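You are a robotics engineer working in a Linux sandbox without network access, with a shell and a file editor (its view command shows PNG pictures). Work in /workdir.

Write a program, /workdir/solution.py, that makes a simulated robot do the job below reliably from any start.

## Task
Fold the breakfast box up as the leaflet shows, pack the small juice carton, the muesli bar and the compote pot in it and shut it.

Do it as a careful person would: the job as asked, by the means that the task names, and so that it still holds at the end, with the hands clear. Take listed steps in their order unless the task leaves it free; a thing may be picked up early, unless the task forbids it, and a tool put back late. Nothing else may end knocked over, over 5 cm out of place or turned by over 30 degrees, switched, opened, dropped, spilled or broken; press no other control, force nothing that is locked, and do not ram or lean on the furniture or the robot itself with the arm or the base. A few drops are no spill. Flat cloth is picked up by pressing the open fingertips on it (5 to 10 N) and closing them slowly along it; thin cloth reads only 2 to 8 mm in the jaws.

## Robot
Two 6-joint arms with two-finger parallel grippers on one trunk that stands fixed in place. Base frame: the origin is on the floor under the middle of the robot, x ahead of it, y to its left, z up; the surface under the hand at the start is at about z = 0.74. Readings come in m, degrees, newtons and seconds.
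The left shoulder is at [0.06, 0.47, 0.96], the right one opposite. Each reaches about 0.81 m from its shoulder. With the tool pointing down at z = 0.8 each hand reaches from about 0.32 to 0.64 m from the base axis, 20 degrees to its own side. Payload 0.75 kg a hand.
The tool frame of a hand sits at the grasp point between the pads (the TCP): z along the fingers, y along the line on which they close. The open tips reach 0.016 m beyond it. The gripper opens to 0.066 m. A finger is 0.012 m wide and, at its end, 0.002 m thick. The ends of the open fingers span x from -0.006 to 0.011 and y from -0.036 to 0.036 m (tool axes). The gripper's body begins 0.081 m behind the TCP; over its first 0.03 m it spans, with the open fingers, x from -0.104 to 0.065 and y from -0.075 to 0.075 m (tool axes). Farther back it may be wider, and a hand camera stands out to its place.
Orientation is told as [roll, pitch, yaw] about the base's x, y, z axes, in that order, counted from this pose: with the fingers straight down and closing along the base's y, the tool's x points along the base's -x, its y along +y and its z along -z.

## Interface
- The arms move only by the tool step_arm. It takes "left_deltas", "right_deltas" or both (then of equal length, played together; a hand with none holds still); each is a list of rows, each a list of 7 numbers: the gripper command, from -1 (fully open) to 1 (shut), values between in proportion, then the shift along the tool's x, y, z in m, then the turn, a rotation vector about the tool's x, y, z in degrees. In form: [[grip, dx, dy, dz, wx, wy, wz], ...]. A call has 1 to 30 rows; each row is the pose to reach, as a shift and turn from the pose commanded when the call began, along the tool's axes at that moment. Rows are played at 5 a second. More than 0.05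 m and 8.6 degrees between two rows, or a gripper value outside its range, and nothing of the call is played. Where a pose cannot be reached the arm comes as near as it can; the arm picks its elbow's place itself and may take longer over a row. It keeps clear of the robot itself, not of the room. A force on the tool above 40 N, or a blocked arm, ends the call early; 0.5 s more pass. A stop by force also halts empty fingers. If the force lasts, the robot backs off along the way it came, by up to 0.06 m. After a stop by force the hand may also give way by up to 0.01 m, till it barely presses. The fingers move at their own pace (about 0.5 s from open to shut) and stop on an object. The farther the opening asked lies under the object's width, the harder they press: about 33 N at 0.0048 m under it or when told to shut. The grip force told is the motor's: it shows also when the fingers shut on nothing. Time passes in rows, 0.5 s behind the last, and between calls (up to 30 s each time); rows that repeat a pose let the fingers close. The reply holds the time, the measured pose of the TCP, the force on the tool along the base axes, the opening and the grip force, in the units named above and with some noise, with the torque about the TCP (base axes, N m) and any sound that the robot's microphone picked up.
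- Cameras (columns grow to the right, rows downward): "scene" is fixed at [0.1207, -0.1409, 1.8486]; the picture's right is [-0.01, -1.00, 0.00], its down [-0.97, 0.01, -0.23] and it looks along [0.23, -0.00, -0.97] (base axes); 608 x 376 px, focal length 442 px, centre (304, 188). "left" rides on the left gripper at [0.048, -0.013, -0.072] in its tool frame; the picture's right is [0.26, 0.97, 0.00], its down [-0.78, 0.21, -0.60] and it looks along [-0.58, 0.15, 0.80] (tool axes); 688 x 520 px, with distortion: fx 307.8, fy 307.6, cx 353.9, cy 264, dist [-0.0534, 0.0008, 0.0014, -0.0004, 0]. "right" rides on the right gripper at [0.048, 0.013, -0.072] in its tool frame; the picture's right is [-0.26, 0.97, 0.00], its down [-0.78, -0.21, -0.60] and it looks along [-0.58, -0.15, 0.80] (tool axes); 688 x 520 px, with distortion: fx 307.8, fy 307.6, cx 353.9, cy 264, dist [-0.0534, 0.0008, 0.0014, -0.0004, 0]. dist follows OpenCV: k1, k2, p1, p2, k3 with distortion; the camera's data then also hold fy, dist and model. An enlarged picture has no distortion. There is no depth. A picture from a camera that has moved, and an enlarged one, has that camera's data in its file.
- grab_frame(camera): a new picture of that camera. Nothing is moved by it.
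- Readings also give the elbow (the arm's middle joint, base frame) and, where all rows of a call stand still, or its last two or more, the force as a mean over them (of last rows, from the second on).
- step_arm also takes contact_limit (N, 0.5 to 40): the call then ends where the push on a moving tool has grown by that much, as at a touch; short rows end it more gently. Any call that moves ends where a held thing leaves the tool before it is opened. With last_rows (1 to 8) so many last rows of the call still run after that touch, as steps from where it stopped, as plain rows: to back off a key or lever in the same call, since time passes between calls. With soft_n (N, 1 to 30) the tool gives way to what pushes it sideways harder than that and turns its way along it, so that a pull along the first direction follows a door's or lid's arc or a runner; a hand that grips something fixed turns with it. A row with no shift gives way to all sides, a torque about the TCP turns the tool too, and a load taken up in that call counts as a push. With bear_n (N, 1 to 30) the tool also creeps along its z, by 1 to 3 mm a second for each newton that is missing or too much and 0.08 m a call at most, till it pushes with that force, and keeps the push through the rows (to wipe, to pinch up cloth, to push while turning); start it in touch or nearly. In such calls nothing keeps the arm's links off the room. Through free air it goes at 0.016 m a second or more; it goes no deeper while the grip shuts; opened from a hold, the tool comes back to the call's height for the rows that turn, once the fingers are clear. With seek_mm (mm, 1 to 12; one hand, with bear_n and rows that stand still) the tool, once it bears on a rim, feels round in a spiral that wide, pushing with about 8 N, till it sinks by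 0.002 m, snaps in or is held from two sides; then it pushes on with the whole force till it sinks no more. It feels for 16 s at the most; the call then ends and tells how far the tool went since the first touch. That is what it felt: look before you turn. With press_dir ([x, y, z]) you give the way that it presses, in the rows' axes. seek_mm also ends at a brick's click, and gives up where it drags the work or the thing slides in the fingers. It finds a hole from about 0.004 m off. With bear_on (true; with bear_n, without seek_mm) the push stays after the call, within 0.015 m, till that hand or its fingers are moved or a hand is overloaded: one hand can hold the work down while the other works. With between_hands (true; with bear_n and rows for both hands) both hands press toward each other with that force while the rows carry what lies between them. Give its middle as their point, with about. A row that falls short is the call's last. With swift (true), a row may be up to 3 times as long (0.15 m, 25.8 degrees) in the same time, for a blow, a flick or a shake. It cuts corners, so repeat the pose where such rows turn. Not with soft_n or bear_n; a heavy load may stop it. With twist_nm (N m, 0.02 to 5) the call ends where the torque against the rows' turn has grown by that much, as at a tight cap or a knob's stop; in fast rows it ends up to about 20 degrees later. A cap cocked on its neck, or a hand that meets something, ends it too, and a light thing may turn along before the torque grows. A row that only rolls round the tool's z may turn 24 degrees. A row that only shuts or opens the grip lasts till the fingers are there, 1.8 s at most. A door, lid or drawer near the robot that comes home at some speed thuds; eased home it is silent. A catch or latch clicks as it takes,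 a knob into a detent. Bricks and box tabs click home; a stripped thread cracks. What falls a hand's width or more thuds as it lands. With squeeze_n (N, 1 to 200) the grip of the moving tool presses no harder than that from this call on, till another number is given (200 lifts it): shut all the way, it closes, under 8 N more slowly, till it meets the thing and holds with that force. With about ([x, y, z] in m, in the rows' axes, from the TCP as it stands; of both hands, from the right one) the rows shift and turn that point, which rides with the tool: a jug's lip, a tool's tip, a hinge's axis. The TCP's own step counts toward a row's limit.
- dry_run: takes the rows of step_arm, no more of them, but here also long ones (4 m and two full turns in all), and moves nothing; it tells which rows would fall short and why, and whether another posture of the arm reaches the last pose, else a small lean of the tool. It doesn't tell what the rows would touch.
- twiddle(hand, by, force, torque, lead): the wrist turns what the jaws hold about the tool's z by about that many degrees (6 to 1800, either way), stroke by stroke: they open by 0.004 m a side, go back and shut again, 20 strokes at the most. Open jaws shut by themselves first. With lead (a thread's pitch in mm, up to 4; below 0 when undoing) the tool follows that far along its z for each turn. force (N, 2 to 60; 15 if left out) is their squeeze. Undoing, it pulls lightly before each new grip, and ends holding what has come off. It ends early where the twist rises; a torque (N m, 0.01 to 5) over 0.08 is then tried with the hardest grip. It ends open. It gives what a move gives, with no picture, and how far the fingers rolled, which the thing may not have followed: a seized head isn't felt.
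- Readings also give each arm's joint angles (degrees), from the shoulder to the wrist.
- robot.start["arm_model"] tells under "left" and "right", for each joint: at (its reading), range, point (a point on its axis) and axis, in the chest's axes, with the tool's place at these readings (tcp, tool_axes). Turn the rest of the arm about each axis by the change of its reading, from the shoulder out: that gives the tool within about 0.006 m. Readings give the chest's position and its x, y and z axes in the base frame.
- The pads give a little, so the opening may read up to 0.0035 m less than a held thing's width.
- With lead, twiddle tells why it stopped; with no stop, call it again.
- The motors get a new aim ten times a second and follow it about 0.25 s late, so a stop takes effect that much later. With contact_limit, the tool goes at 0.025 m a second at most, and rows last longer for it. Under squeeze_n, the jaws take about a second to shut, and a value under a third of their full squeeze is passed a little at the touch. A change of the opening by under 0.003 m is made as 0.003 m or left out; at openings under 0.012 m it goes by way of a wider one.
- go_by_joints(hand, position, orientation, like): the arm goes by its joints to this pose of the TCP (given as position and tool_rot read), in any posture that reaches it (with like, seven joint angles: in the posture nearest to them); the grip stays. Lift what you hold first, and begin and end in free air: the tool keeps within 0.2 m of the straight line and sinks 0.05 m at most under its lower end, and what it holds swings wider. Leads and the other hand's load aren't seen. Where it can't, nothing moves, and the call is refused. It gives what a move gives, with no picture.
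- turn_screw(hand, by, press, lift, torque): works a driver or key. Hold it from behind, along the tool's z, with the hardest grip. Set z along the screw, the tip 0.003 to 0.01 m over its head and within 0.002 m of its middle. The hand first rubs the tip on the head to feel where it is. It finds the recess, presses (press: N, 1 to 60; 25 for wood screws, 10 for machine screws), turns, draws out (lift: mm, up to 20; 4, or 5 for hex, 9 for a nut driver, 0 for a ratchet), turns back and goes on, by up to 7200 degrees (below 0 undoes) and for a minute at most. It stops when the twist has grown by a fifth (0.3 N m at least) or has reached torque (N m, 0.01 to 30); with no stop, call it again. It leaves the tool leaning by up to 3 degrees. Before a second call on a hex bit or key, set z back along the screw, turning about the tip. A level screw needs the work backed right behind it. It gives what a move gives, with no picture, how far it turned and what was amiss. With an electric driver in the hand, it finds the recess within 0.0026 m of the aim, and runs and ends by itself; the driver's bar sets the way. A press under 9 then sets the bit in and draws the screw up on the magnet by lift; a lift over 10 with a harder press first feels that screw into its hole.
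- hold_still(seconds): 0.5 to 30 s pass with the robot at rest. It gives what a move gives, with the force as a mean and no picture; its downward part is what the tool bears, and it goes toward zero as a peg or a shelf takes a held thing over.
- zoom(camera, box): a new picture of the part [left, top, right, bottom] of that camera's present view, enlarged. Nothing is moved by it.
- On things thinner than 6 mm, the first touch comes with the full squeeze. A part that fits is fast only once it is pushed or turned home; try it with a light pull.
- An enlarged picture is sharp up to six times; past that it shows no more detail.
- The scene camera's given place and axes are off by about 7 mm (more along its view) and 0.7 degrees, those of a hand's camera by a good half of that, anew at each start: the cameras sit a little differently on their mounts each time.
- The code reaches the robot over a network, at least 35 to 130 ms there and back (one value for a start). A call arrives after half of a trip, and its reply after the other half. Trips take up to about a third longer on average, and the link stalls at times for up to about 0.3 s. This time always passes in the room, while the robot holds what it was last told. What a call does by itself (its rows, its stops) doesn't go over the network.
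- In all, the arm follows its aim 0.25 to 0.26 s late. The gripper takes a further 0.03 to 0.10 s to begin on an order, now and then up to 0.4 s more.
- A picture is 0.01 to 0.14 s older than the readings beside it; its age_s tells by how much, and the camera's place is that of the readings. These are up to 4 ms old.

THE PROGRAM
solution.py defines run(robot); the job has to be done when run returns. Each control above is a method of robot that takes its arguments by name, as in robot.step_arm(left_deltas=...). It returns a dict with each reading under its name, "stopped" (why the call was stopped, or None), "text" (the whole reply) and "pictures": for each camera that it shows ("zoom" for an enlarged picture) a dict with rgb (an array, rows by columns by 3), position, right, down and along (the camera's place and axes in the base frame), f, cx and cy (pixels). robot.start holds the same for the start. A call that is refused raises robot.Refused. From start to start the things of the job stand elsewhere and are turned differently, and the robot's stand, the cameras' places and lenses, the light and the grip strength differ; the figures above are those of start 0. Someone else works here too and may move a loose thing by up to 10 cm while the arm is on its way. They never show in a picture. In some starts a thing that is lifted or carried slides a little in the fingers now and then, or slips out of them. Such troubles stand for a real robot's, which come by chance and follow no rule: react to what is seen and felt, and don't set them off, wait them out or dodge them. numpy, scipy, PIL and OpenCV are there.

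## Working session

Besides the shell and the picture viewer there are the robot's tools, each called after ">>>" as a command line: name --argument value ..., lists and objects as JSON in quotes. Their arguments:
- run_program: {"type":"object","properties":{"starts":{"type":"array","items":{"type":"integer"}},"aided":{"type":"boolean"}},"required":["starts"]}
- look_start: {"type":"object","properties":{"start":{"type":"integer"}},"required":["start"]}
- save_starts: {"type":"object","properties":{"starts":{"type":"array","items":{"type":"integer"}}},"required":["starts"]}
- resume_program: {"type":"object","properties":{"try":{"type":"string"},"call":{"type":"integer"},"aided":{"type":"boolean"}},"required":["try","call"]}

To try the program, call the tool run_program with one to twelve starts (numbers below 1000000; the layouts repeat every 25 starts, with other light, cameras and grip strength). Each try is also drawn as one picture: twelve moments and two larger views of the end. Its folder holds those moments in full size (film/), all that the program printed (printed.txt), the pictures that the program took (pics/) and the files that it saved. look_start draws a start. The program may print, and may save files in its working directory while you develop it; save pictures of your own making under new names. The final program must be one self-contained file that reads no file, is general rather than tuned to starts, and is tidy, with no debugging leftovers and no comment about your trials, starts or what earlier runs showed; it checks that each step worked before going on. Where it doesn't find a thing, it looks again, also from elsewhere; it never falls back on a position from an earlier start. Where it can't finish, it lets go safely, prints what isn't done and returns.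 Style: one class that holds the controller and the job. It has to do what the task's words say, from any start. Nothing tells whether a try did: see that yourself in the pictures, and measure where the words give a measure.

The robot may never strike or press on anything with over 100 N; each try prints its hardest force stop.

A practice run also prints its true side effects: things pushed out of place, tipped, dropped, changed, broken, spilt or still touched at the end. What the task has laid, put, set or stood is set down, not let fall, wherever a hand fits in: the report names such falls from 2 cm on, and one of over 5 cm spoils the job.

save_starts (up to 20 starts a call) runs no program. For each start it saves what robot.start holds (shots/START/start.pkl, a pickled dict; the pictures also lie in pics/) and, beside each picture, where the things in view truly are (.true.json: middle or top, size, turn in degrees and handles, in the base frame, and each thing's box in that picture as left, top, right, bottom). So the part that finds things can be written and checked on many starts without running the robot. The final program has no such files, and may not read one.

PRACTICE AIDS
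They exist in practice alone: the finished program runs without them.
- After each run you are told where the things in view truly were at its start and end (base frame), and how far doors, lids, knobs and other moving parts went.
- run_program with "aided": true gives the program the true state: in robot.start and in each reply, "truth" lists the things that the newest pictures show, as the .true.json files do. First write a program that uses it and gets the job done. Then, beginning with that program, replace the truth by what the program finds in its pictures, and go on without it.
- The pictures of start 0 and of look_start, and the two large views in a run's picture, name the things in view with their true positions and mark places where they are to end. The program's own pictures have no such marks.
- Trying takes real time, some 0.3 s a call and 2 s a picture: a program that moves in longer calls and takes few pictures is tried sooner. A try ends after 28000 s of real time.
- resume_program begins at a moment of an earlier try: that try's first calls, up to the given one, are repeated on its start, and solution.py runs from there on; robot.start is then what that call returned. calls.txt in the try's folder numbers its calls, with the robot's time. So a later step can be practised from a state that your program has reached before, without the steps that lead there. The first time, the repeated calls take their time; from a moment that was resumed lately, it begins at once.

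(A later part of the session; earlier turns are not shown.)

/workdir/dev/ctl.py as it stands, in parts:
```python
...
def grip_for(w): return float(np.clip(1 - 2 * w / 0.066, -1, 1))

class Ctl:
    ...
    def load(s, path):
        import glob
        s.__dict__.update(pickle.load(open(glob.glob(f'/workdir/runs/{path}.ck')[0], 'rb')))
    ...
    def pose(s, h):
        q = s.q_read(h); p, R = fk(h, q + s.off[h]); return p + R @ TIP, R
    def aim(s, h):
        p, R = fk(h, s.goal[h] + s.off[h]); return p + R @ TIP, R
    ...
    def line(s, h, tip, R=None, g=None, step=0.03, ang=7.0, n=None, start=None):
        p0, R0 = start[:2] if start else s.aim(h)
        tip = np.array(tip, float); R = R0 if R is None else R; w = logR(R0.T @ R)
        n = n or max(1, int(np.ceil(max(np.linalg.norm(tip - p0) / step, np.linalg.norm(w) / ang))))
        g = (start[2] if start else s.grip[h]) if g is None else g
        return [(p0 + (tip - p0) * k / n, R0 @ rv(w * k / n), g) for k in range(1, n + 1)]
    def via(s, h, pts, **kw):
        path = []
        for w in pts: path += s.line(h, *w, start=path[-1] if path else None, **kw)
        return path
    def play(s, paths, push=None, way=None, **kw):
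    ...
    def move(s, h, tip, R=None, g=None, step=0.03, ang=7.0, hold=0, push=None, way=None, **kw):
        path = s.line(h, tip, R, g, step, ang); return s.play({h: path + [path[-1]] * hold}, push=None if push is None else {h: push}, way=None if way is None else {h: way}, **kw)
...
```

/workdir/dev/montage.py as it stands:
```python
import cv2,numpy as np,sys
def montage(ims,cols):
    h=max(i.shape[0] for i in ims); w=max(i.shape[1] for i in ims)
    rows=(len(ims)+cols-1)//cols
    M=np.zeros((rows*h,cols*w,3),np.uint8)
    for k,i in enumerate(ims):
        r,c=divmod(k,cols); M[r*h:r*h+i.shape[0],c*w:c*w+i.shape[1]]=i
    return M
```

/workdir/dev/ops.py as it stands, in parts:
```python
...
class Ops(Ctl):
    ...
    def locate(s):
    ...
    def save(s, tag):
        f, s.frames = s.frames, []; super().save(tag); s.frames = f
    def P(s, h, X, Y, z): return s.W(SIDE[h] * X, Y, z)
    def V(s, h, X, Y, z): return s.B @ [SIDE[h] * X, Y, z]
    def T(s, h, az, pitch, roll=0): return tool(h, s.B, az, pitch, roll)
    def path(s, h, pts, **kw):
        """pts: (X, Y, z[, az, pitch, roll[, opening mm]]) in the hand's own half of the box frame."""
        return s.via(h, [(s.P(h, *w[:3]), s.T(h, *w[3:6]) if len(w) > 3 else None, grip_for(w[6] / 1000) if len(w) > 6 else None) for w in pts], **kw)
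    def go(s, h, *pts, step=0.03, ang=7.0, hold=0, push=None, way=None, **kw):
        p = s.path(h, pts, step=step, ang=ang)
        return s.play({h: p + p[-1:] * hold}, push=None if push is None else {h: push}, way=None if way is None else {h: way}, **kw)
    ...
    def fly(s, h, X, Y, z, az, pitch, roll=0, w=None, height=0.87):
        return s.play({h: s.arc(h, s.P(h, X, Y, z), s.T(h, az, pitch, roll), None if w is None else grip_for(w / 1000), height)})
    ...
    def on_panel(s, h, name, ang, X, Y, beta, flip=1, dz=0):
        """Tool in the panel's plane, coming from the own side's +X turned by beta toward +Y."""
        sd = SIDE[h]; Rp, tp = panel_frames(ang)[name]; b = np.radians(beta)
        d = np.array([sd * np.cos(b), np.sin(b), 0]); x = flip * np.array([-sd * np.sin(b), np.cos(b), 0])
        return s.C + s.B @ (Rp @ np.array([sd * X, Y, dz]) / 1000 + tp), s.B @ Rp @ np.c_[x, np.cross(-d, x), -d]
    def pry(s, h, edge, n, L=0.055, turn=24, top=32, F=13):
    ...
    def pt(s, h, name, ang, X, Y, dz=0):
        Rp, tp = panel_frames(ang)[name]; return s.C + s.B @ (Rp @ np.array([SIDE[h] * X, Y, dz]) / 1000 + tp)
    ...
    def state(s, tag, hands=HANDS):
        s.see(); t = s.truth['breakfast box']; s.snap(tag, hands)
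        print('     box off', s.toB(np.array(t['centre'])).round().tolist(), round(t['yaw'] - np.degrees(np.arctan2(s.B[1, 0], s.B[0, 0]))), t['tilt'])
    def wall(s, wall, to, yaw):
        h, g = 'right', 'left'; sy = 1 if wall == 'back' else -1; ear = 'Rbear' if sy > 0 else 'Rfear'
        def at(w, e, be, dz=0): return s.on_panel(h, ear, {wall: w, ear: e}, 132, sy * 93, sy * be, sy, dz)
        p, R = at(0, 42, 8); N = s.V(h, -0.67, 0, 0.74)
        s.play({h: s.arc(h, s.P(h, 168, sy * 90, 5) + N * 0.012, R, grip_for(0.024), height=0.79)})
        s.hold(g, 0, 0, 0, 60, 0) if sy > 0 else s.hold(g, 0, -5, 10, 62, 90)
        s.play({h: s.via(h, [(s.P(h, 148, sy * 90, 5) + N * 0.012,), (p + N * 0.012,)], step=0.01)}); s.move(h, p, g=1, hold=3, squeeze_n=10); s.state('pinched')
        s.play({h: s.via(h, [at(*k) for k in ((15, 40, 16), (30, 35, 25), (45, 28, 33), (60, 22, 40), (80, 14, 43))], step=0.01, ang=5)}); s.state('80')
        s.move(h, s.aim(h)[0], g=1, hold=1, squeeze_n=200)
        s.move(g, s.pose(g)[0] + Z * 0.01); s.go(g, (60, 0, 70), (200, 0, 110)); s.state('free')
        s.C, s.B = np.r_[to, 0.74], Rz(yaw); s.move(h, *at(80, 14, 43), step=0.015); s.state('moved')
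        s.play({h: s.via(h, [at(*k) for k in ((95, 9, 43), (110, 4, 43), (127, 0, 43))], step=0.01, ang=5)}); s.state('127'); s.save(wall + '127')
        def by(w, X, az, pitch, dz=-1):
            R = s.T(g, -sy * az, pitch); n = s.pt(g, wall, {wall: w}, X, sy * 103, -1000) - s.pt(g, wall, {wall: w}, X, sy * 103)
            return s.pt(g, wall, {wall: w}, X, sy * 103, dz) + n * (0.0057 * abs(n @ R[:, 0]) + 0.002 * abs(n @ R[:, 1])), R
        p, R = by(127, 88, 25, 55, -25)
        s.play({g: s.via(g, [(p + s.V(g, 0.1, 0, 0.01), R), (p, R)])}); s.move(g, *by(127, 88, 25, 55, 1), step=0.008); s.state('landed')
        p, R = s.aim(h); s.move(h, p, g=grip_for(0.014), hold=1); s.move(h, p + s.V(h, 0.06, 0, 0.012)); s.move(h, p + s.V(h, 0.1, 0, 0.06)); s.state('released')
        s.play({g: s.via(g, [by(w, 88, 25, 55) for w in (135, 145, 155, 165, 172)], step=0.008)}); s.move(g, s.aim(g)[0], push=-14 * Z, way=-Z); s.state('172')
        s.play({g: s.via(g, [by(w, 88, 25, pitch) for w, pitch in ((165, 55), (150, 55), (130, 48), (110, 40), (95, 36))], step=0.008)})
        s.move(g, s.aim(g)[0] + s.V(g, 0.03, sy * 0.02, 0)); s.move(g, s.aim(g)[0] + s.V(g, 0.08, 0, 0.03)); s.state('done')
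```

>>> resume_program --try "022_start14" --call 67 --aided true

```text
start 14: the program ran to its end; ended at 183 s after 104 calls; force stops 0; side effects: takeaway right back ear is still touched; picture: runs/030_start14/film.png
truly, at the start (base frame, m): breakfast box middle [0.292, 0.058, 0.741], turned -88.0 degrees; small juice carton middle [0.486, -0.257, 0.756], turned 114.0 degrees; breakfast box inside top [0.296, 0.058, 0.742], turned -88.0 degrees; muesli bar middle [0.459, 0.269, 0.749], turned 77.0 degrees; compote pot middle [0.666, -0.156, 0.757], turned 39.0 degrees; breakfast box right outer wall middle [0.297, -0.077, 0.741], turned to 0.0 degrees (shut 90.0, open 0.0); breakfast box right wall top middle [0.298, -0.108, 0.741], turned to 0.0 degrees (shut 90.0, open 0.0); breakfast box left outer wall middle [0.288, 0.193, 0.741], turned to 0.0 degrees (shut 90.0, open 0.0); breakfast box right inner wall middle [0.299, -0.139, 0.741], turned to 0.0 degrees (shut 90.0, open 0.0); breakfast box right front ear middle [0.211, -0.074, 0.741], turned to -0.0 degrees (shut 90.0, open 0.0); breakfast box left back ear middle [0.374, 0.19, 0.741], turned to 0.0 degrees (shut 90.0, open 0.0); breakfast box left wall top middle [0.287, 0.224, 0.741], turned to 0.0 degrees (shut 90.0, open 0.0); breakfast box left inner wall middle [0.286, 0.255, 0.741], turned to 0.0 degrees (shut 90.0, open 0.0); breakfast box right back ear middle [0.383, -0.069, 0.741], turned to 0.0 degrees (shut 90.0, open 0.0); breakfast box left front ear middle [0.202, 0.184, 0.741], turned to -0.0 degrees (shut 90.0, open 0.0); breakfast box back wall middle [0.38, 0.061, 0.741], turned to -0.0 degrees (shut 90.0, open 0.0)
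truly, at the end (base frame, m): breakfast box middle [0.374, -0.121, 0.768], turned -90.0 degrees; breakfast box inside top [0.378, -0.121, 0.77], turned -90.0 degrees; muesli bar middle [0.332, 0.45, 0.749], turned 180.0 degrees; compote pot middle [0.442, -0.453, 0.757], turned 19.0 degrees; breakfast box right back ear middle [0.427, -0.244, 0.819], turned to 10.7 degrees (shut 90.0, open 0.0); breakfast box right wall top middle [0.374, -0.286, 0.791], turned to 0.0 degrees (shut 90.0, open 0.0); breakfast box right outer wall middle [0.374, -0.255, 0.787], turned to -0.0 degrees (shut 90.0, open 0.0); breakfast box right inner wall middle [0.374, -0.316, 0.796], turned to 0.0 degrees (shut 90.0, open 0.0); breakfast box right lid wing middle [0.431, -0.222, 0.907], turned to 0.2 degrees (shut 90.0, open 0.0); breakfast box right front ear middle [0.288, -0.25, 0.778], turned to 0.1 degrees (shut 90.0, open 0.0); breakfast box back wall middle [0.432, -0.116, 0.803], turned to 84.9 degrees (shut 90.0, open 0.0); breakfast box left inner wall middle [0.373, 0.075, 0.747], turned to 2.4 degrees (shut 90.0, open 0.0); breakfast box lid middle [0.431, -0.104, 0.888], turned to -0.1 degrees (shut 90.0, open 0.0); breakfast box left back ear middle [0.431, 0.012, 0.783], turned to 1.4 degrees (shut 90.0, open 0.0); breakfast box left lid wing middle [0.431, 0.014, 0.874], turned to 1.5 degrees (shut 90.0, open 0.0); breakfast box left wall top middle [0.374, 0.044, 0.748], turned to 2.5 degrees (shut 90.0, open 0.0)
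truly, parts that move: breakfast box right outer wall turns from 90 (shut) to 0 (open) degrees: 0 at the start, 0 to 0.1 on the way, -0 at the end; breakfast box right wall top turns from 90 (shut) to 0 (open) degrees: 0 at the start, 0 to 0 on the way, 0 at the end; breakfast box left outer wall turns from 90 (shut) to 0 (open) degrees: 0 at the start, 0 to 1.8 on the way, 1.8 at the end; breakfast box right inner wall turns from 90 (shut) to 0 (open) degrees: 0 at the start, 0 to 0 on the way, 0 at the end; breakfast box right front ear turns from 90 (shut) to 0 (open) degrees: -0 at the start, -0 to 0.1 on the way, 0.1 at the end; breakfast box left back ear turns from 90 (shut) to 0 (open) degrees: 0 at the start, 0 to 1.5 on the way, 1.4 at the end; breakfast box left wall top turns from 90 (shut) to 0 (open) degrees: 0 at the start, 0 to 4.2 on the way, 2.5 at the end; breakfast box left inner wall turns from 90 (shut) to 0 (open) degrees: 0 at the start, 0 to 4.4 on the way, 2.4 at the end
box [  0.2933   0.0137 -87.8402] tilt 0 {}
pry 25.0 0.055 17.7 to 40 0.0522 8.2 {'Rbear': 39} -> {'Rbear': 14}
box [  0.295    0.0133 -87.8607] tilt 0 {'Rbear': 14}
pinched l[-2 -3  5]F[-2 -1 22] r[126  92  18]F[-1  2  2] {'Rbear': 38}
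     box off [-1.0, 0.0, 1.0] 0 0
80 l[-2 -3  5]F[-2 -1 24] r[133  59  33]F[ -5   8 -11] {'back': 71, 'Rbear': 19}
     box off [-1.0, 0.0, 1.0] 0 0
free l[-201    1  111]F[ 5  7 -5] r[132  57  35]F[-3  6 -8] {'back': 77, 'front': 1, 'Rbear': 15}
     box off [-2.0, -1.0, 2.0] 0 1
moved l[-234 -102  111]F[ 6  7 -5] r[131  57  37]F[ 3 -9  4] {'back': 77, 'front': 1, 'Rbear': 15}
     box off [-2.0, -1.0, 3.0] 1 2
127 l[-234 -102  111]F[ 6  7 -6] r[132  38  28]F[-2  2  5] {'back': 126, 'front': 1}
     box off [-4.0, -2.0, 2.0] -1 1
CHECKPOINT back127 call 131
landed l[-90  34  36]F[ 8 13 -6] r[132  38  27]F[-2  1  5] {'back': 126, 'front': 1}
     box off [-4.0, -3.0, 1.0] 0 0
released l[-88  33  36]F[ 6  8 -6] r[232  38  86]F[-2  7 -9] {'Lbear': 2, 'Lwing': 2, 'back': 82, 'front': 1, 'Rbear': 12}
     box off [100.0, -14.0, 31.0] 0 11
172 l[-90  14   5]F[-1 -2 19] r[232  37  86]F[-2  7 -4] {'Lin': 4, 'Ltop': 4, 'Lout': 2, 'Lbear': 1, 'Lwing': 2, 'Lfear': 1, 'back': 82, 'front': 1, 'Rbear': 9}
     box off [102.0, -17.0, 29.0] 0 10
done l[-199   79   74]F[ 5 13 -8] r[232  37  86]F[-2  7 -9] {'Lin': 2, 'Ltop': 2, 'Lout': 2, 'Lbear': 1, 'Lwing': 2, 'Lfear': 1, 'back': 85, 'front': 1, 'Rbear': 11}
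     box off [101.0, -16.0, 28.0] 0 10
box [  0.3727  -0.1191 -89.5956] tilt 10 {'Lin': 2, 'Ltop': 2, 'Lout': 2, 'Lbear': 1, 'Lwing': 2, 'Lfear': 1, 'back': 85, 'front': 1, 'Rbear': 11}
CHECKPOINT B call 171
```

```bash
cd /workdir
cat > solution.py <<'EOF'
import sys; sys.path.insert(0,'/workdir/dev')
from ops import *
def run(robot):
    s=Ops(robot); s.load('030*/back127'); h,g='right','left'; wall='back'; sy=1; ear='Rbear'
    def at(w, e, be, dz=0): return s.on_panel(h, ear, {wall: w, ear: e}, 132, sy * 93, sy * be, sy, dz)
    def by(w, X, az, pitch, dz=-1):
        R = s.T(g, -sy * az, pitch); n = s.pt(g, wall, {wall: w}, X, sy * 103, -1000) - s.pt(g, wall, {wall: w}, X, sy * 103)
        return s.pt(g, wall, {wall: w}, X, sy * 103, dz) + n * (0.0057 * abs(n @ R[:, 0]) + 0.002 * abs(n @ R[:, 1])), R
    p, R = by(127, 80, 25, 55, -25)
    s.play({g: s.via(g, [(p + s.V(g, 0.1, 0, 0.01), R), (p, R)])}); s.move(g, *by(127, 80, 25, 55, 1), step=0.008); s.state('landed')
    for w,e in ((133,-6),(139,-13),(145,-20)):
        s.play({g:s.line(g,*by(w,80,25,55,2),n=2),h:s.line(h,*at(w,e,43),n=2)},push={g:-3*Z}); s.state(w); print(s.last['right_width'])
    p, R = s.aim(h); s.move(h, p, g=grip_for(0.016), hold=3); s.state('open'); print(s.last['right_width'])
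    s.move(h, p + s.V(h, 0.06, 0, 0.012)); s.move(h, p + s.V(h, 0.1, 0, 0.06)); s.state('released')
    s.play({g: s.via(g, [by(w, 80, 25, 55) for w in (155, 165, 172)], step=0.008)}); s.move(g, s.aim(g)[0], push=-14 * Z, way=-Z); s.state('172')
    for w,pitch in ((165, 55), (150, 55), (140,52),(130, 48), (120,44),(110, 40), (95, 36)):
        s.move(g,*by(w,80,25,pitch),step=0.008); s.state(w,[g])
    s.move(g, s.aim(g)[0] + s.V(g, 0.03, sy * 0.02, 0)); s.move(g, s.aim(g)[0] + s.V(g, 0.08, 0, 0.03)); s.state('done')
    s.locate(); s.save('B')
EOF
```

```text
(no output)
```

>>> resume_program --try "030_start14" --call 131 --aided true

```text
start 14: the program ran to its end; ended at 200 s after 115 calls; force stops 0; side effects: none; picture: runs/031_start14/film.png
truly, at the start (base frame, m): breakfast box middle [0.292, 0.058, 0.741], turned -88.0 degrees; small juice carton middle [0.486, -0.257, 0.756], turned 114.0 degrees; breakfast box inside top [0.296, 0.058, 0.742], turned -88.0 degrees; muesli bar middle [0.459, 0.269, 0.749], turned 77.0 degrees; compote pot middle [0.666, -0.156, 0.757], turned 39.0 degrees; breakfast box right outer wall middle [0.297, -0.077, 0.741], turned to 0.0 degrees (shut 90.0, open 0.0); breakfast box right wall top middle [0.298, -0.108, 0.741], turned to 0.0 degrees (shut 90.0, open 0.0); breakfast box left outer wall middle [0.288, 0.193, 0.741], turned to 0.0 degrees (shut 90.0, open 0.0); breakfast box right inner wall middle [0.299, -0.139, 0.741], turned to 0.0 degrees (shut 90.0, open 0.0); breakfast box right front ear middle [0.211, -0.074, 0.741], turned to -0.0 degrees (shut 90.0, open 0.0); breakfast box left back ear middle [0.374, 0.19, 0.741], turned to 0.0 degrees (shut 90.0, open 0.0);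 breakfast box left wall top middle [0.287, 0.224, 0.741], turned to 0.0 degrees (shut 90.0, open 0.0); breakfast box left inner wall middle [0.286, 0.255, 0.741], turned to 0.0 degrees (shut 90.0, open 0.0); breakfast box right back ear middle [0.383, -0.069, 0.741], turned to 0.0 degrees (shut 90.0, open 0.0); breakfast box left front ear middle [0.202, 0.184, 0.741], turned to -0.0 degrees (shut 90.0, open 0.0); breakfast box back wall middle [0.38, 0.061, 0.741], turned to -0.0 degrees (shut 90.0, open 0.0)
truly, at the end (base frame, m): breakfast box middle [0.366, -0.024, 0.741], turned -83.0 degrees; breakfast box inside top [0.37, -0.023, 0.742], turned -83.0 degrees; muesli bar middle [0.332, 0.45, 0.749], turned 180.0 degrees; compote pot middle [0.442, -0.453, 0.757], turned 19.0 degrees; breakfast box left back ear middle [0.414, 0.112, 0.768], turned to -13.8 degrees (shut 90.0, open 0.0); breakfast box right inner wall middle [0.391, -0.219, 0.741], turned to -0.0 degrees (shut 90.0, open 0.0); breakfast box left lid wing middle [0.407, 0.102, 0.858], turned to 0.5 degrees (shut 90.0, open 0.0); breakfast box right wall top middle [0.388, -0.188, 0.741], turned to -0.0 degrees (shut 90.0, open 0.0); breakfast box right lid wing middle [0.438, -0.135, 0.858], turned to 0.2 degrees (shut 90.0, open 0.0); breakfast box right back ear middle [0.445, -0.143, 0.768], turned to -10.7 degrees (shut 90.0, open 0.0); breakfast box right outer wall middle [0.384, -0.157, 0.741], turned to 0.0 degrees (shut 90.0, open 0.0); breakfast box left inner wall middle [0.341, 0.172, 0.741], turned to 0.0 degrees (shut 90.0, open 0.0); breakfast box left wall top middle [0.345, 0.141, 0.741], turned to 0.0 degrees (shut 90.0, open 0.0); breakfast box left outer wall middle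 [0.349, 0.11, 0.741], turned to 0.2 degrees (shut 90.0, open 0.0); breakfast box right front ear middle [0.298, -0.163, 0.742], turned to 0.1 degrees (shut 90.0, open 0.0); breakfast box lid middle [0.423, -0.016, 0.856], turned to 0.8 degrees (shut 90.0, open 0.0)
truly, parts that move: breakfast box right outer wall turns from 90 (shut) to 0 (open) degrees: 0 at the start, 0 to 0.1 on the way, 0 at the end; breakfast box right wall top turns from 90 (shut) to 0 (open) degrees: 0 at the start, 0 to 0 on the way, -0 at the end; breakfast box left outer wall turns from 90 (shut) to 0 (open) degrees: 0 at the start, 0 to 0.5 on the way, 0.2 at the end; breakfast box right inner wall turns from 90 (shut) to 0 (open) degrees: 0 at the start, 0 to 0 on the way, -0 at the end; breakfast box right front ear turns from 90 (shut) to 0 (open) degrees: -0 at the start, -0 to 0.1 on the way, 0.1 at the end; breakfast box left back ear turns from 90 (shut) to 0 (open) degrees: 0 at the start, -32.8 to 0.1 on the way, -13.8 at the end; breakfast box left wall top turns from 90 (shut) to 0 (open) degrees: 0 at the start, 0 to 0 on the way, 0 at the end; breakfast box left inner wall turns from 90 (shut) to 0 (open) degrees: 0 at the start, 0 to 0 on the way, 0 at the end
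landed l[-82  34  37]F[ 9 14 -6] r[132  38  27]F[-1  2  4] {'back': 126, 'front': 1}
     box off [-4.0, -3.0, 1.0] 0 0
133 l[-83  31  31]F[6 8 2] r[132  36  26]F[-1  1 -8] {'back': 133, 'front': 1, 'Rbear': -6}
     box off [-3.0, -5.0, 1.0] 0 0
0.0008
139 l[-84  27  29]F[4 7 0] r[130  35  27]F[ 2 -2 -7] {'Lbear': -2, 'back': 139, 'front': 1, 'Rbear': -13}
     box off [-4.0, -6.0, 1.0] 0 0
0.0008
145 l[-83  25  26]F[4 6 2] r[129  35  28]F[ -3   4 -10] {'Lbear': -7, 'back': 144, 'front': 1, 'Rbear': -20}
     box off [-4.0, -6.0, 1.0] 0 0
0.0008
open l[-83  26  27]F[2 7 5] r[130  37  30]F[-2  1 -3] {'Lbear': -8, 'back': 143, 'front': 1, 'Rbear': -12}
     box off [-4.0, -6.0, 1.0] 0 0
0.016
released l[-83  26  27]F[4 7 2] r[232  36  88]F[-2  7 -8] {'Lbear': -8, 'back': 143, 'front': 1, 'Rbear': -10}
     box off [-4.0, -6.0, 1.0] 0 0
172 l[-81  25  21]F[-8 -8 33] r[232  35  87]F[ -3   7 -10] {'Lbear': -24, 'back': 153, 'front': 1, 'Rbear': -25}
     box off [-4.0, -6.0, 1.0] 0 0
165 l[-81  24  20]F[2 4 9] {'Lbear': -33, 'back': 154, 'front': 1, 'Rbear': -33}
     box off [-4.0, -6.0, 1.0] 0 0
150 l[-81  24  26]F[ 3  4 -6] {'Lbear': -14, 'back': 140, 'front': 1, 'Rbear': -11}
     box off [-3.0, -10.0, 1.0] 1 0
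140 l[-81  27  32]F[ -8 -12   4] {'Lbear': -14, 'back': 104, 'front': 1, 'Rbear': -11}
     box off [3.0, -24.0, 1.0] 7 0
130 l[-82  33  36]F[ -8 -10   3] {'Lbear': -14, 'back': 95, 'front': 1, 'Rbear': -11}
     box off [3.0, -24.0, 1.0] 7 0
120 l[-81  39  40]F[ -7 -12   4] {'Lbear': -14, 'back': 90, 'front': 1, 'Rbear': -11}
     box off [4.0, -24.0, 1.0] 7 0
110 l[-82  47  43]F[ -7 -11   4] {'Lbear': -14, 'back': 90, 'front': 1, 'Rbear': -11}
     box off [4.0, -24.0, 1.0] 7 0
95 l[-81  59  46]F[ -6 -12   4] {'Lbear': -14, 'back': 90, 'front': 1, 'Rbear': -11}
     box off [4.0, -24.0, 1.0] 7 0
done l[-192   80   75]F[ 5 13 -6] r[232  35  87]F[-2  9 -9] {'Lbear': -14, 'back': 90, 'front': 1, 'Rbear': -11}
     box off [4.0, -24.0, 1.0] 7 0
box [  0.3663  -0.0236 -82.6572] tilt 0 {'Lbear': -14, 'back': 90, 'front': 1, 'Rbear': -11}
CHECKPOINT B call 246
```

```bash
cd /workdir
python3 - <<'EOF'
p='dev/ops.py'; t=open(p).read()
i=t.index("        s.move(h, s.aim(h)[0], g=1, hold=1, squeeze_n=200)")
t=t[:i]+'''        s.move(h, s.aim(h)[0], g=1, hold=1, squeeze_n=200)
        s.move(g, s.pose(g)[0] + Z * 0.01); s.go(g, (40, -5, 70), (200, -5, 110))
        s.C, s.B = np.r_[to, 0.74], Rz(yaw); s.move(h, *at(80, 14, 43), step=0.015)
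        arc = [(95, 5, 43), (110, -3, 43), (125, -11, 43), (138, -18, 43), (148, -24, 43)]
        s.play({h: s.via(h, [at(*k) for k in arc], step=0.01, ang=5)}); s.state('148', [h])
        s.play({h: s.via(h, [at(*k) for k in ((135, -17, 43), (120, -12, 43), (105, -8, 43), (88, -8, 43))], step=0.01, ang=5)}); s.state('88', [h])
        p, R = s.aim(h); s.move(h, p, g=grip_for(0.024), hold=2); s.move(h, p - R[:, 2] * 0.05); s.move(h, p - R[:, 2] * 0.05 + s.V(h, 0.05, 0, 0.02))
'''
t=t.replace("s.state('pinched')","").replace("; \n","\n").replace("; s.state('80')","; s.state('80', [h])")
open(p,'w').write(t)
EOF
cat > solution.py <<'EOF'
import sys; sys.path.insert(0,'/workdir/dev')
from ops import *
def run(robot):
    s=Ops(robot); s.load('022*/A'); h='right'
    s.fly(h,129,82,40,0,90,-90,66); s.locate()
    s.pry(h,s.P(h,158.3,82,0),s.V(h,1,0,0),top=44); s.locate()
    s.wall('back',(0.40,-0.02),-90); s.locate(); s.save('B')
    s.play({h:s.arc(h,s.P(h,240,-82,80),s.T(h,0,90,-90),-1,height=0.82)}); s.go(h,(129,-82,60))
    s.pry(h,s.P(h,158.3,-82,0),s.V(h,1,0,0),top=40); s.locate()
    s.wall('front',(0.39,0.0),-90); s.locate(); s.save('C')
EOF
```

```text
(no output)
```

>>> resume_program --try "022_start14" --call 67 --aided true

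```text
start 14: the program ran to its end; ended at 238 s after 117 calls; force stops 0; side effects: none; picture: runs/032_start14/film.png
truly, at the start (base frame, m): breakfast box middle [0.292, 0.058, 0.741], turned -88.0 degrees; small juice carton middle [0.486, -0.257, 0.756], turned 114.0 degrees; breakfast box inside top [0.296, 0.058, 0.742], turned -88.0 degrees; muesli bar middle [0.459, 0.269, 0.749], turned 77.0 degrees; compote pot middle [0.666, -0.156, 0.757], turned 39.0 degrees; breakfast box right outer wall middle [0.297, -0.077, 0.741], turned to 0.0 degrees (shut 90.0, open 0.0); breakfast box right wall top middle [0.298, -0.108, 0.741], turned to 0.0 degrees (shut 90.0, open 0.0); breakfast box left outer wall middle [0.288, 0.193, 0.741], turned to 0.0 degrees (shut 90.0, open 0.0); breakfast box right inner wall middle [0.299, -0.139, 0.741], turned to 0.0 degrees (shut 90.0, open 0.0); breakfast box right front ear middle [0.211, -0.074, 0.741], turned to -0.0 degrees (shut 90.0, open 0.0); breakfast box left back ear middle [0.374, 0.19, 0.741], turned to 0.0 degrees (shut 90.0, open 0.0); breakfast box left wall top middle [0.287, 0.224, 0.741], turned to 0.0 degrees (shut 90.0, open 0.0); breakfast box left inner wall middle [0.286, 0.255, 0.741], turned to 0.0 degrees (shut 90.0, open 0.0); breakfast box right back ear middle [0.383, -0.069, 0.741], turned to 0.0 degrees (shut 90.0, open 0.0); breakfast box left front ear middle [0.202, 0.184, 0.741], turned to -0.0 degrees (shut 90.0, open 0.0); breakfast box back wall middle [0.38, 0.061, 0.741], turned to -0.0 degrees (shut 90.0, open 0.0)
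truly, at the end (base frame, m): breakfast box middle [0.397, -0.004, 0.741], turned -95.0 degrees; small juice carton middle [0.299, -0.452, 0.756], turned 0.0 degrees; breakfast box inside top [0.401, -0.004, 0.742], turned -95.0 degrees; muesli bar middle [0.332, 0.45, 0.749], turned 180.0 degrees; compote pot middle [0.442, -0.453, 0.757], turned 19.0 degrees; breakfast box left front ear middle [0.342, 0.13, 0.768], turned to -1.2 degrees (shut 90.0, open 0.0); breakfast box right inner wall middle [0.381, -0.2, 0.742], turned to -0.0 degrees (shut 90.0, open 0.0); breakfast box right front ear middle [0.321, -0.127, 0.768], turned to -3.0 degrees (shut 90.0, open 0.0); breakfast box left inner wall middle [0.412, 0.193, 0.741], turned to 0.0 degrees (shut 90.0, open 0.0); breakfast box left wall top middle [0.41, 0.162, 0.741], turned to 0.0 degrees (shut 90.0, open 0.0); breakfast box right wall top middle [0.384, -0.17, 0.741], turned to -0.0 degrees (shut 90.0, open 0.0); breakfast box left outer wall middle [0.408, 0.131, 0.741], turned to 0.0 degrees (shut 90.0, open 0.0); breakfast box right outer wall middle [0.386, -0.138, 0.741], turned to 0.4 degrees (shut 90.0, open 0.0); breakfast box left back ear middle [0.476, 0.12, 0.766], turned to -1.2 degrees (shut 90.0, open 0.0); breakfast box left lid wing middle [0.508, 0.107, 0.85], turned to 0.0 degrees (shut 90.0, open 0.0); breakfast box right back ear middle [0.456, -0.138, 0.766], turned to -2.0 degrees (shut 90.0, open 0.0)
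truly, parts that move: breakfast box right outer wall turns from 90 (shut) to 0 (open) degrees: 0 at the start, 0 to 2.1 on the way, 0.4 at the end; breakfast box right wall top turns from 90 (shut) to 0 (open) degrees: 0 at the start, 0 to 0 on the way, -0 at the end; breakfast box left outer wall turns from 90 (shut) to 0 (open) degrees: 0 at the start, 0 to 0.1 on the way, 0 at the end; breakfast box right inner wall turns from 90 (shut) to 0 (open) degrees: 0 at the start, 0 to 0 on the way, -0 at the end; breakfast box right front ear turns from 90 (shut) to 0 (open) degrees: -0 at the start, -22.6 to 39.8 on the way, -3 at the end; breakfast box left back ear turns from 90 (shut) to 0 (open) degrees: 0 at the start, -1.2 to 0.1 on the way, -1.2 at the end; breakfast box left wall top turns from 90 (shut) to 0 (open) degrees: 0 at the start, 0 to 0 on the way, 0 at the end; breakfast box left inner wall turns from 90 (shut) to 0 (open) degrees: 0 at the start, 0 to 0 on the way, 0 at the end
box [  0.2933   0.0137 -87.8402] tilt 0 {}
pry 23.7 0.055 15.2 to 40 0.0526 7.3 {'Rbear': 39} -> {'Rbear': 14}
box [  0.2943   0.012  -87.4663] tilt 0 {'Rbear': 14}
80 r[134  59  33]F[ -3   9 -10] {'back': 75, 'Rbear': 16}
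     box off [-0.0, -0.0, 1.0] -1 0
148 r[129  37  32]F[-3  7 -5] {'back': 145, 'front': 1, 'Rbear': -23}
     box off [-4.0, -3.0, 2.0] -1 1
88 r[132  63  36]F[  3 -10   4] {'back': 87, 'front': 1, 'Rbear': -5}
     box off [2.0, -8.0, 4.0] 3 2
box [  0.3919  -0.0228 -87.1061] tilt 0 {'Lbear': -1, 'back': 72, 'front': 1, 'Rbear': -2}
CHECKPOINT B call 128
pry 24.8 0.0553 16.3 to 40 0.0524 6.9 {'Lbear': -1, 'back': 71, 'Rbear': -2, 'Rfear': 40} -> {'Lbear': -1, 'back': 71, 'Rbear': -2, 'Rfear': 14}
box [  0.392   -0.022  -85.8673] tilt 0 {'Lbear': -1, 'back': 71, 'Rbear': -2, 'Rfear': 14}
80 r[130 -60  36]F[ 2 -8  5] {'Lbear': -1, 'back': 71, 'front': 70, 'Rbear': -2, 'Rfear': 19}
     box off [-0.0, -0.0, 1.0] 0 0
148 r[130 -34  31]F[ 3 -8  6] {'Lbear': -1, 'Lfear': -8, 'back': 70, 'front': 145, 'Rbear': -2, 'Rfear': -22}
     box off [1.0, 5.0, 1.0] -1 0
88 r[133 -64  34]F[-3  6 -9] {'Lbear': -1, 'Lfear': -1, 'back': 70, 'front': 87, 'Rbear': -2, 'Rout': 2, 'Rfear': -4}
     box off [4.0, 6.0, 5.0] -4 2
box [  0.397   -0.0039 -94.6037] tilt 0 {'Lbear': -1, 'Lfear': -1, 'back': 70, 'front': 78, 'Rbear': -2, 'Rfear': -3}
CHECKPOINT C call 184
```

```bash
cd /workdir
cat >> dev/ops.py <<'EOF'
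    def grab_front(s, h, X=40, pitch=62):
        w = s.known['front']; R = s.T(h, 0, pitch, 0); y0 = -58.5 - 42 * np.cos(np.radians(w))
        s.play({h: s.arc(h, s.P(h, X + 20, y0, 75), R, grip_for(0.04), height=0.83)})
        s.go(h, (X, y0, 33), step=0.015); s.move(h, s.P(h, X, -58.5, 33), g=1, hold=3, squeeze_n=200); s.move(h, s.P(h, X, -58.5, 32.5), push=-6 * Z, way=-Z)
    def let_go(s, h, w=0.04, back=0.055):
        p, R = s.pose(h); R = s.aim(h)[1]; s.move(h, p, g=grip_for(w), hold=2); s.move(h, p - R[:, 2] * back)
    def ear(s, h, sy, z=41, pitch=20, a=26, gap=50):
        w = s.known['back' if sy > 0 else 'front']; R = s.T(h, 0, pitch, 180); lean = z / np.tan(np.radians(w))
        def at(u, v, gap, lean): return s.P(h, 103.5 + u, sy * (58.5 + lean - v + gap / 2), z), R, grip_for(gap / 1000)
        s.play({h: s.arc(h, *at(85, -22, gap, lean), height=0.83)}); s.play({h: s.via(h, [at(a + 4, -22, gap, lean)], step=0.02)})
        pts = [at(a * np.cos(e) + 1.5 * np.sin(e), a * np.sin(e) - 2 * np.cos(e), gap, lean * (1 - 0.5 * min(e / 1.2, 1))) for e in np.radians(np.arange(0, 136, 15))]
        s.play({h: s.via(h, pts, step=0.01)}); s.state('swept', [h])
        s.play({h: s.via(h, [at(-20, 14, 30, lean * 0.4), at(-22, 8, 14, lean * 0.2), at(-23, 1.5, 0, 0)], step=0.01)}, squeeze_n=200); s.move(h, s.aim(h)[0], hold=2); s.state('squeezed', [h]); print(s.last[h + '_width'])
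        s.play({h: s.via(h, [at(-22, 14, 24, 0), at(-12, 26, 46, 0), at(5, 30, gap, 0), at(70, 30, gap, 0)], step=0.015)})
EOF
cat > solution.py <<'EOF'
import sys; sys.path.insert(0,'/workdir/dev')
from ops import *
def run(robot):
    s=Ops(robot); s.load('032*/C')
    for h,g in (('right','left'),('left','right')):
        s.grab_front(g); s.locate()
        for sy in (-1,1): s.ear(h,sy); s.locate()
        s.go(h,(230,0,110))
        if h=='right': s.let_go(g); s.go(g,(200,-40,120))
    s.save('D')
EOF
```

```text
(no output)
```

>>> resume_program --try "032_start14" --call 184 --aided true

```text
start 14: the program crashed; ended at 247 s after 11 calls; force stops 0; side effects: none; picture: runs/033_start14/film.png
truly, at the start (base frame, m): breakfast box middle [0.292, 0.058, 0.741], turned -88.0 degrees; small juice carton middle [0.486, -0.257, 0.756], turned 114.0 degrees; breakfast box inside top [0.296, 0.058, 0.742], turned -88.0 degrees; muesli bar middle [0.459, 0.269, 0.749], turned 77.0 degrees; compote pot middle [0.666, -0.156, 0.757], turned 39.0 degrees; breakfast box right outer wall middle [0.297, -0.077, 0.741], turned to 0.0 degrees (shut 90.0, open 0.0); breakfast box right wall top middle [0.298, -0.108, 0.741], turned to 0.0 degrees (shut 90.0, open 0.0); breakfast box left outer wall middle [0.288, 0.193, 0.741], turned to 0.0 degrees (shut 90.0, open 0.0); breakfast box right inner wall middle [0.299, -0.139, 0.741], turned to 0.0 degrees (shut 90.0, open 0.0); breakfast box right front ear middle [0.211, -0.074, 0.741], turned to -0.0 degrees (shut 90.0, open 0.0); breakfast box left back ear middle [0.374, 0.19, 0.741], turned to 0.0 degrees (shut 90.0, open 0.0); breakfast box left wall top middle [0.287, 0.224, 0.741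], turned to 0.0 degrees (shut 90.0, open 0.0); breakfast box left inner wall middle [0.286, 0.255, 0.741], turned to 0.0 degrees (shut 90.0, open 0.0); breakfast box right back ear middle [0.383, -0.069, 0.741], turned to 0.0 degrees (shut 90.0, open 0.0); breakfast box left front ear middle [0.202, 0.184, 0.741], turned to -0.0 degrees (shut 90.0, open 0.0); breakfast box back wall middle [0.38, 0.061, 0.741], turned to -0.0 degrees (shut 90.0, open 0.0)
truly, at the end (base frame, m): breakfast box middle [0.386, -0.016, 0.741], turned -82.0 degrees; breakfast box inside top [0.39, -0.016, 0.742], turned -82.0 degrees; muesli bar middle [0.332, 0.45, 0.749], turned 180.0 degrees; compote pot middle [0.442, -0.453, 0.757], turned 19.0 degrees; breakfast box left outer wall middle [0.368, 0.118, 0.741], turned to 0.1 degrees (shut 90.0, open 0.0); breakfast box left front ear middle [0.283, 0.1, 0.741], turned to 0.2 degrees (shut 90.0, open 0.0); breakfast box front wall middle [0.3, -0.028, 0.741], turned to 0.0 degrees (shut 90.0, open 0.0); breakfast box left wall top middle [0.363, 0.149, 0.741], turned to 0.6 degrees (shut 90.0, open 0.0); breakfast box left back ear middle [0.437, 0.122, 0.766], turned to -1.3 degrees (shut 90.0, open 0.0); breakfast box right front ear middle [0.319, -0.156, 0.741], turned to 0.0 degrees (shut 90.0, open 0.0); breakfast box back wall middle [0.455, -0.006, 0.768], turned to 68.1 degrees (shut 90.0, open 0.0); breakfast box left inner wall middle [0.359, 0.179, 0.742], turned to 0.4 degrees (shut 90.0, open 0.0); breakfast box right inner wall middle [0.414, -0.211, 0.742], turned to 1.0 degrees (shut 90.0, open 0.0); breakfast box right wall top middle [0.41, -0.181, 0.741], turned to 1.1 degrees (shut 90.0, open 0.0); breakfast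 box right outer wall middle [0.405, -0.15, 0.741], turned to 0.1 degrees (shut 90.0, open 0.0); breakfast box left lid wing middle [0.47, 0.116, 0.85], turned to 0.0 degrees (shut 90.0, open 0.0)
truly, parts that move: breakfast box right outer wall turns from 90 (shut) to 0 (open) degrees: 0 at the start, 0 to 1.9 on the way, 0.1 at the end; breakfast box right wall top turns from 90 (shut) to 0 (open) degrees: 0 at the start, 0 to 1.4 on the way, 1.1 at the end; breakfast box left outer wall turns from 90 (shut) to 0 (open) degrees: 0 at the start, 0 to 0.1 on the way, 0.1 at the end; breakfast box right inner wall turns from 90 (shut) to 0 (open) degrees: 0 at the start, 0 to 1.2 on the way, 1 at the end; breakfast box right front ear turns from 90 (shut) to 0 (open) degrees: -0 at the start, -0.1 to 1.6 on the way, 0 at the end; breakfast box left back ear turns from 90 (shut) to 0 (open) degrees: 0 at the start, -1.3 to 0.1 on the way, -1.3 at the end; breakfast box left wall top turns from 90 (shut) to 0 (open) degrees: 0 at the start, 0 to 1 on the way, 0.6 at the end; breakfast box left inner wall turns from 90 (shut) to 0 (open) degrees: 0 at the start, 0 to 0.9 on the way, 0.4 at the end
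box [  0.3865  -0.0161 -82.0067] tilt 0 {'Lbear': -1, 'Rin': 1, 'back': 68, 'Rtop': 1, 'Rbear': -2}
/workdir/dev/ops.py:167: RuntimeWarning: divide by zero encountered in scalar divide
  w = s.known['back' if sy > 0 else 'front']; R = s.T(h, 0, pitch, 180); lean = z / np.tan(np.radians(w))
/workdir/dev/ctl.py:127: RuntimeWarning: invalid value encountered in matmul
  def W(s, x, y, z): return s.C + s.B @ np.array([x, y, z]) / 1000
Traceback (most recent call last):
  File "solution.py", line 7, in run
    for sy in (-1,1): s.ear(h,sy); s.locate()
                      ~~~~~^^^^^^
  File "/workdir/dev/ops.py", line 169, in ear
    s.play({h: s.arc(h, *at(85, -22, gap, lean), height=0.83)}); s.play({h: s.via(h, [at(a + 4, -22, gap, lean)], step=0.02)})
               ~~~~~^^^^^^^^^^^^^^^^^^^^^^^^^^^^^^^^^^^^^^^^^
  File "/workdir/dev/ops.py", line 61, in arc
    if b is None: raise RuntimeError(f'{h} out of reach {top}')
                  ^^^^^^^^^^^^^^^^^^^^^^^^^^^^^^^^^^^^^^^^^^^^^
RuntimeError: right out of reach [-inf -inf 0.83]
```

```bash
cd /workdir
cat > solution.py <<'EOF'
import sys; sys.path.insert(0,'/workdir/dev')
from ops import *
def run(robot):
    s=Ops(robot); s.load('032*/B'); h='right'; s.locate()
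    s.play({h:s.arc(h,s.P(h,240,-82,80),s.T(h,0,90,-90),-1,height=0.82)}); s.go(h,(129,-82,60))
    s.pry(h,s.P(h,158.3,-82,0),s.V(h,1,0,0),top=40); s.locate()
    s.wall('front',(0.39,0.0),-90); s.locate(); s.save('C')
    for h,g in (('right','left'),('left','right')):
        s.grab_front(g); s.locate()
        for sy in (-1,1): s.ear(h,sy); s.locate()
        s.go(h,(230,0,110))
        if h=='right': s.let_go(g); s.go(g,(200,-40,120))
    s.save('D')
EOF
```

```text
(no output)
```

>>> resume_program --try "032_start14" --call 128 --aided true

```text
start 14: the program crashed; ended at 252 s after 73 calls; force stops 0; side effects: takeaway front is still touched; picture: runs/034_start14/film.png
truly, at the start (base frame, m): breakfast box middle [0.292, 0.058, 0.741], turned -88.0 degrees; small juice carton middle [0.486, -0.257, 0.756], turned 114.0 degrees; breakfast box inside top [0.296, 0.058, 0.742], turned -88.0 degrees; muesli bar middle [0.459, 0.269, 0.749], turned 77.0 degrees; compote pot middle [0.666, -0.156, 0.757], turned 39.0 degrees; breakfast box right outer wall middle [0.297, -0.077, 0.741], turned to 0.0 degrees (shut 90.0, open 0.0); breakfast box right wall top middle [0.298, -0.108, 0.741], turned to 0.0 degrees (shut 90.0, open 0.0); breakfast box left outer wall middle [0.288, 0.193, 0.741], turned to 0.0 degrees (shut 90.0, open 0.0); breakfast box right inner wall middle [0.299, -0.139, 0.741], turned to 0.0 degrees (shut 90.0, open 0.0); breakfast box right front ear middle [0.211, -0.074, 0.741], turned to -0.0 degrees (shut 90.0, open 0.0); breakfast box left back ear middle [0.374, 0.19, 0.741], turned to 0.0 degrees (shut 90.0, open 0.0); breakfast box left wall top middle [0.287, 0.224, 0.741], turned to 0.0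 degrees (shut 90.0, open 0.0); breakfast box left inner wall middle [0.286, 0.255, 0.741], turned to 0.0 degrees (shut 90.0, open 0.0); breakfast box right back ear middle [0.383, -0.069, 0.741], turned to 0.0 degrees (shut 90.0, open 0.0); breakfast box left front ear middle [0.202, 0.184, 0.741], turned to -0.0 degrees (shut 90.0, open 0.0); breakfast box back wall middle [0.38, 0.061, 0.741], turned to -0.0 degrees (shut 90.0, open 0.0)
truly, at the end (base frame, m): breakfast box middle [0.399, -0.005, 0.741], turned -95.0 degrees; breakfast box inside top [0.402, -0.005, 0.742], turned -95.0 degrees; muesli bar middle [0.332, 0.45, 0.749], turned 180.0 degrees; compote pot middle [0.442, -0.453, 0.757], turned 19.0 degrees; breakfast box front wall middle [0.34, 0.001, 0.77], turned to 90.3 degrees (shut 90.0, open 0.0); breakfast box left outer wall middle [0.411, 0.13, 0.741], turned to 0.1 degrees (shut 90.0, open 0.0); breakfast box right inner wall middle [0.38, -0.201, 0.741], turned to -0.0 degrees (shut 90.0, open 0.0); breakfast box right front ear middle [0.327, -0.128, 0.768], turned to -2.5 degrees (shut 90.0, open 0.0); breakfast box right wall top middle [0.383, -0.17, 0.741], turned to -0.0 degrees (shut 90.0, open 0.0); breakfast box left wall top middle [0.414, 0.161, 0.741], turned to 0.0 degrees (shut 90.0, open 0.0); breakfast box back wall middle [0.468, -0.011, 0.768], turned to 68.1 degrees (shut 90.0, open 0.0); breakfast box left back ear middle [0.48, 0.118, 0.766], turned to -1.1 degrees (shut 90.0, open 0.0); breakfast box right outer wall middle [0.386, -0.139, 0.741], turned to 0.3 degrees (shut 90.0, open 0.0); breakfast box left inner wall middle [0.417, 0.192, 0.741], turned to 0.0 degrees (shut 90.0, open 0.0); breakfast box lid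 middle [0.5, -0.014, 0.848], turned to 0.1 degrees (shut 90.0, open 0.0); breakfast box right back ear middle [0.456, -0.14, 0.766], turned to -2.0 degrees (shut 90.0, open 0.0)
truly, parts that move: breakfast box right outer wall turns from 90 (shut) to 0 (open) degrees: 0 at the start, 0 to 2.1 on the way, 0.3 at the end; breakfast box right wall top turns from 90 (shut) to 0 (open) degrees: 0 at the start, 0 to 0 on the way, -0 at the end; breakfast box left outer wall turns from 90 (shut) to 0 (open) degrees: 0 at the start, 0 to 0.1 on the way, 0.1 at the end; breakfast box right inner wall turns from 90 (shut) to 0 (open) degrees: 0 at the start, 0 to 0 on the way, -0 at the end; breakfast box right front ear turns from 90 (shut) to 0 (open) degrees: -0 at the start, -22.2 to 40.5 on the way, -2.5 at the end; breakfast box left back ear turns from 90 (shut) to 0 (open) degrees: 0 at the start, -1.2 to 0.1 on the way, -1.1 at the end; breakfast box left wall top turns from 90 (shut) to 0 (open) degrees: 0 at the start, 0 to 0 on the way, 0 at the end; breakfast box left inner wall turns from 90 (shut) to 0 (open) degrees: 0 at the start, 0 to 0 on the way, 0 at the end
box [  0.3919  -0.0228 -87.1061] tilt 0 {'Lbear': -1, 'back': 72, 'front': 1, 'Rbear': -2}
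pry 23.8 0.0557 19.4 to 40 0.0519 10.7 {'Lbear': -1, 'back': 71, 'Rbear': -2, 'Rfear': 40} -> {'Lbear': -1, 'back': 70, 'Rbear': -2, 'Rfear': 14}
box [  0.3919  -0.0219 -85.9868] tilt 0 {'Lbear': -1, 'back': 70, 'Rbear': -2, 'Rfear': 14}
80 r[130 -60  36]F[ 2 -8  4] {'Lbear': -1, 'back': 70, 'front': 69, 'Rbear': -2, 'Rfear': 21}
     box off [1.0, 0.0, 1.0] 0 0
148 r[129 -34  31]F[  3 -10   6] {'Lbear': -1, 'Lfear': -8, 'back': 70, 'front': 145, 'Rbear': -2, 'Rfear': -22}
     box off [2.0, 6.0, 1.0] -1 0
88 r[132 -64  34]F[-5  7 -9] {'Lbear': -1, 'Lfear': -1, 'back': 70, 'front': 87, 'Rbear': -2, 'Rout': 2, 'Rfear': -3}
     box off [5.0, 9.0, 6.0] -5 2
box [  0.3999  -0.0049 -95.7169] tilt 0 {'Lbear': -1, 'Lfear': -1, 'back': 70, 'front': 78, 'Rbear': -2, 'Rfear': -3}
CHECKPOINT C call 190
box [  0.3986  -0.0047 -95.336 ] tilt 0 {'Lbear': -1, 'Lfear': -1, 'back': 68, 'front': 90, 'Rbear': -2, 'Rfear': -2}
Traceback (most recent call last):
  File "solution.py", line 10, in run
    for sy in (-1,1): s.ear(h,sy); s.locate()
                      ~~~~~^^^^^^
  File "/workdir/dev/ops.py", line 169, in ear
    s.play({h: s.arc(h, *at(85, -22, gap, lean), height=0.83)}); s.play({h: s.via(h, [at(a + 4, -22, gap, lean)], step=0.02)})
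    ~~~~~~^^^^^^^^^^^^^^^^^^^^^^^^^^^^^^^^^^^^^^^^^^^^^^^^^^^^^
  File "/workdir/dev/ctl.py", line 72, in play
    s.guard(h, tip, R, g); q1 = s.solve(h, tip, R, q); dq = q1 - (q if k or np.abs(qm - q).max() > 1.5 else qm)
                                ~~~~~~~^^^^^^^^^^^^^^
  File "/workdir/dev/ctl.py", line 49, in solve
    if (q < QLIM[:, 0]).any() or (q > QLIM[:, 1]).any(): raise RuntimeError(f'{h} joint limit {q}')
                                                         ^^^^^^^^^^^^^^^^^^^^^^^^^^^^^^^^^^^^^^^^^^
RuntimeError: right joint limit [  23.8926   25.9621  147.9588  115.2279   67.8434 -176.5828]
```

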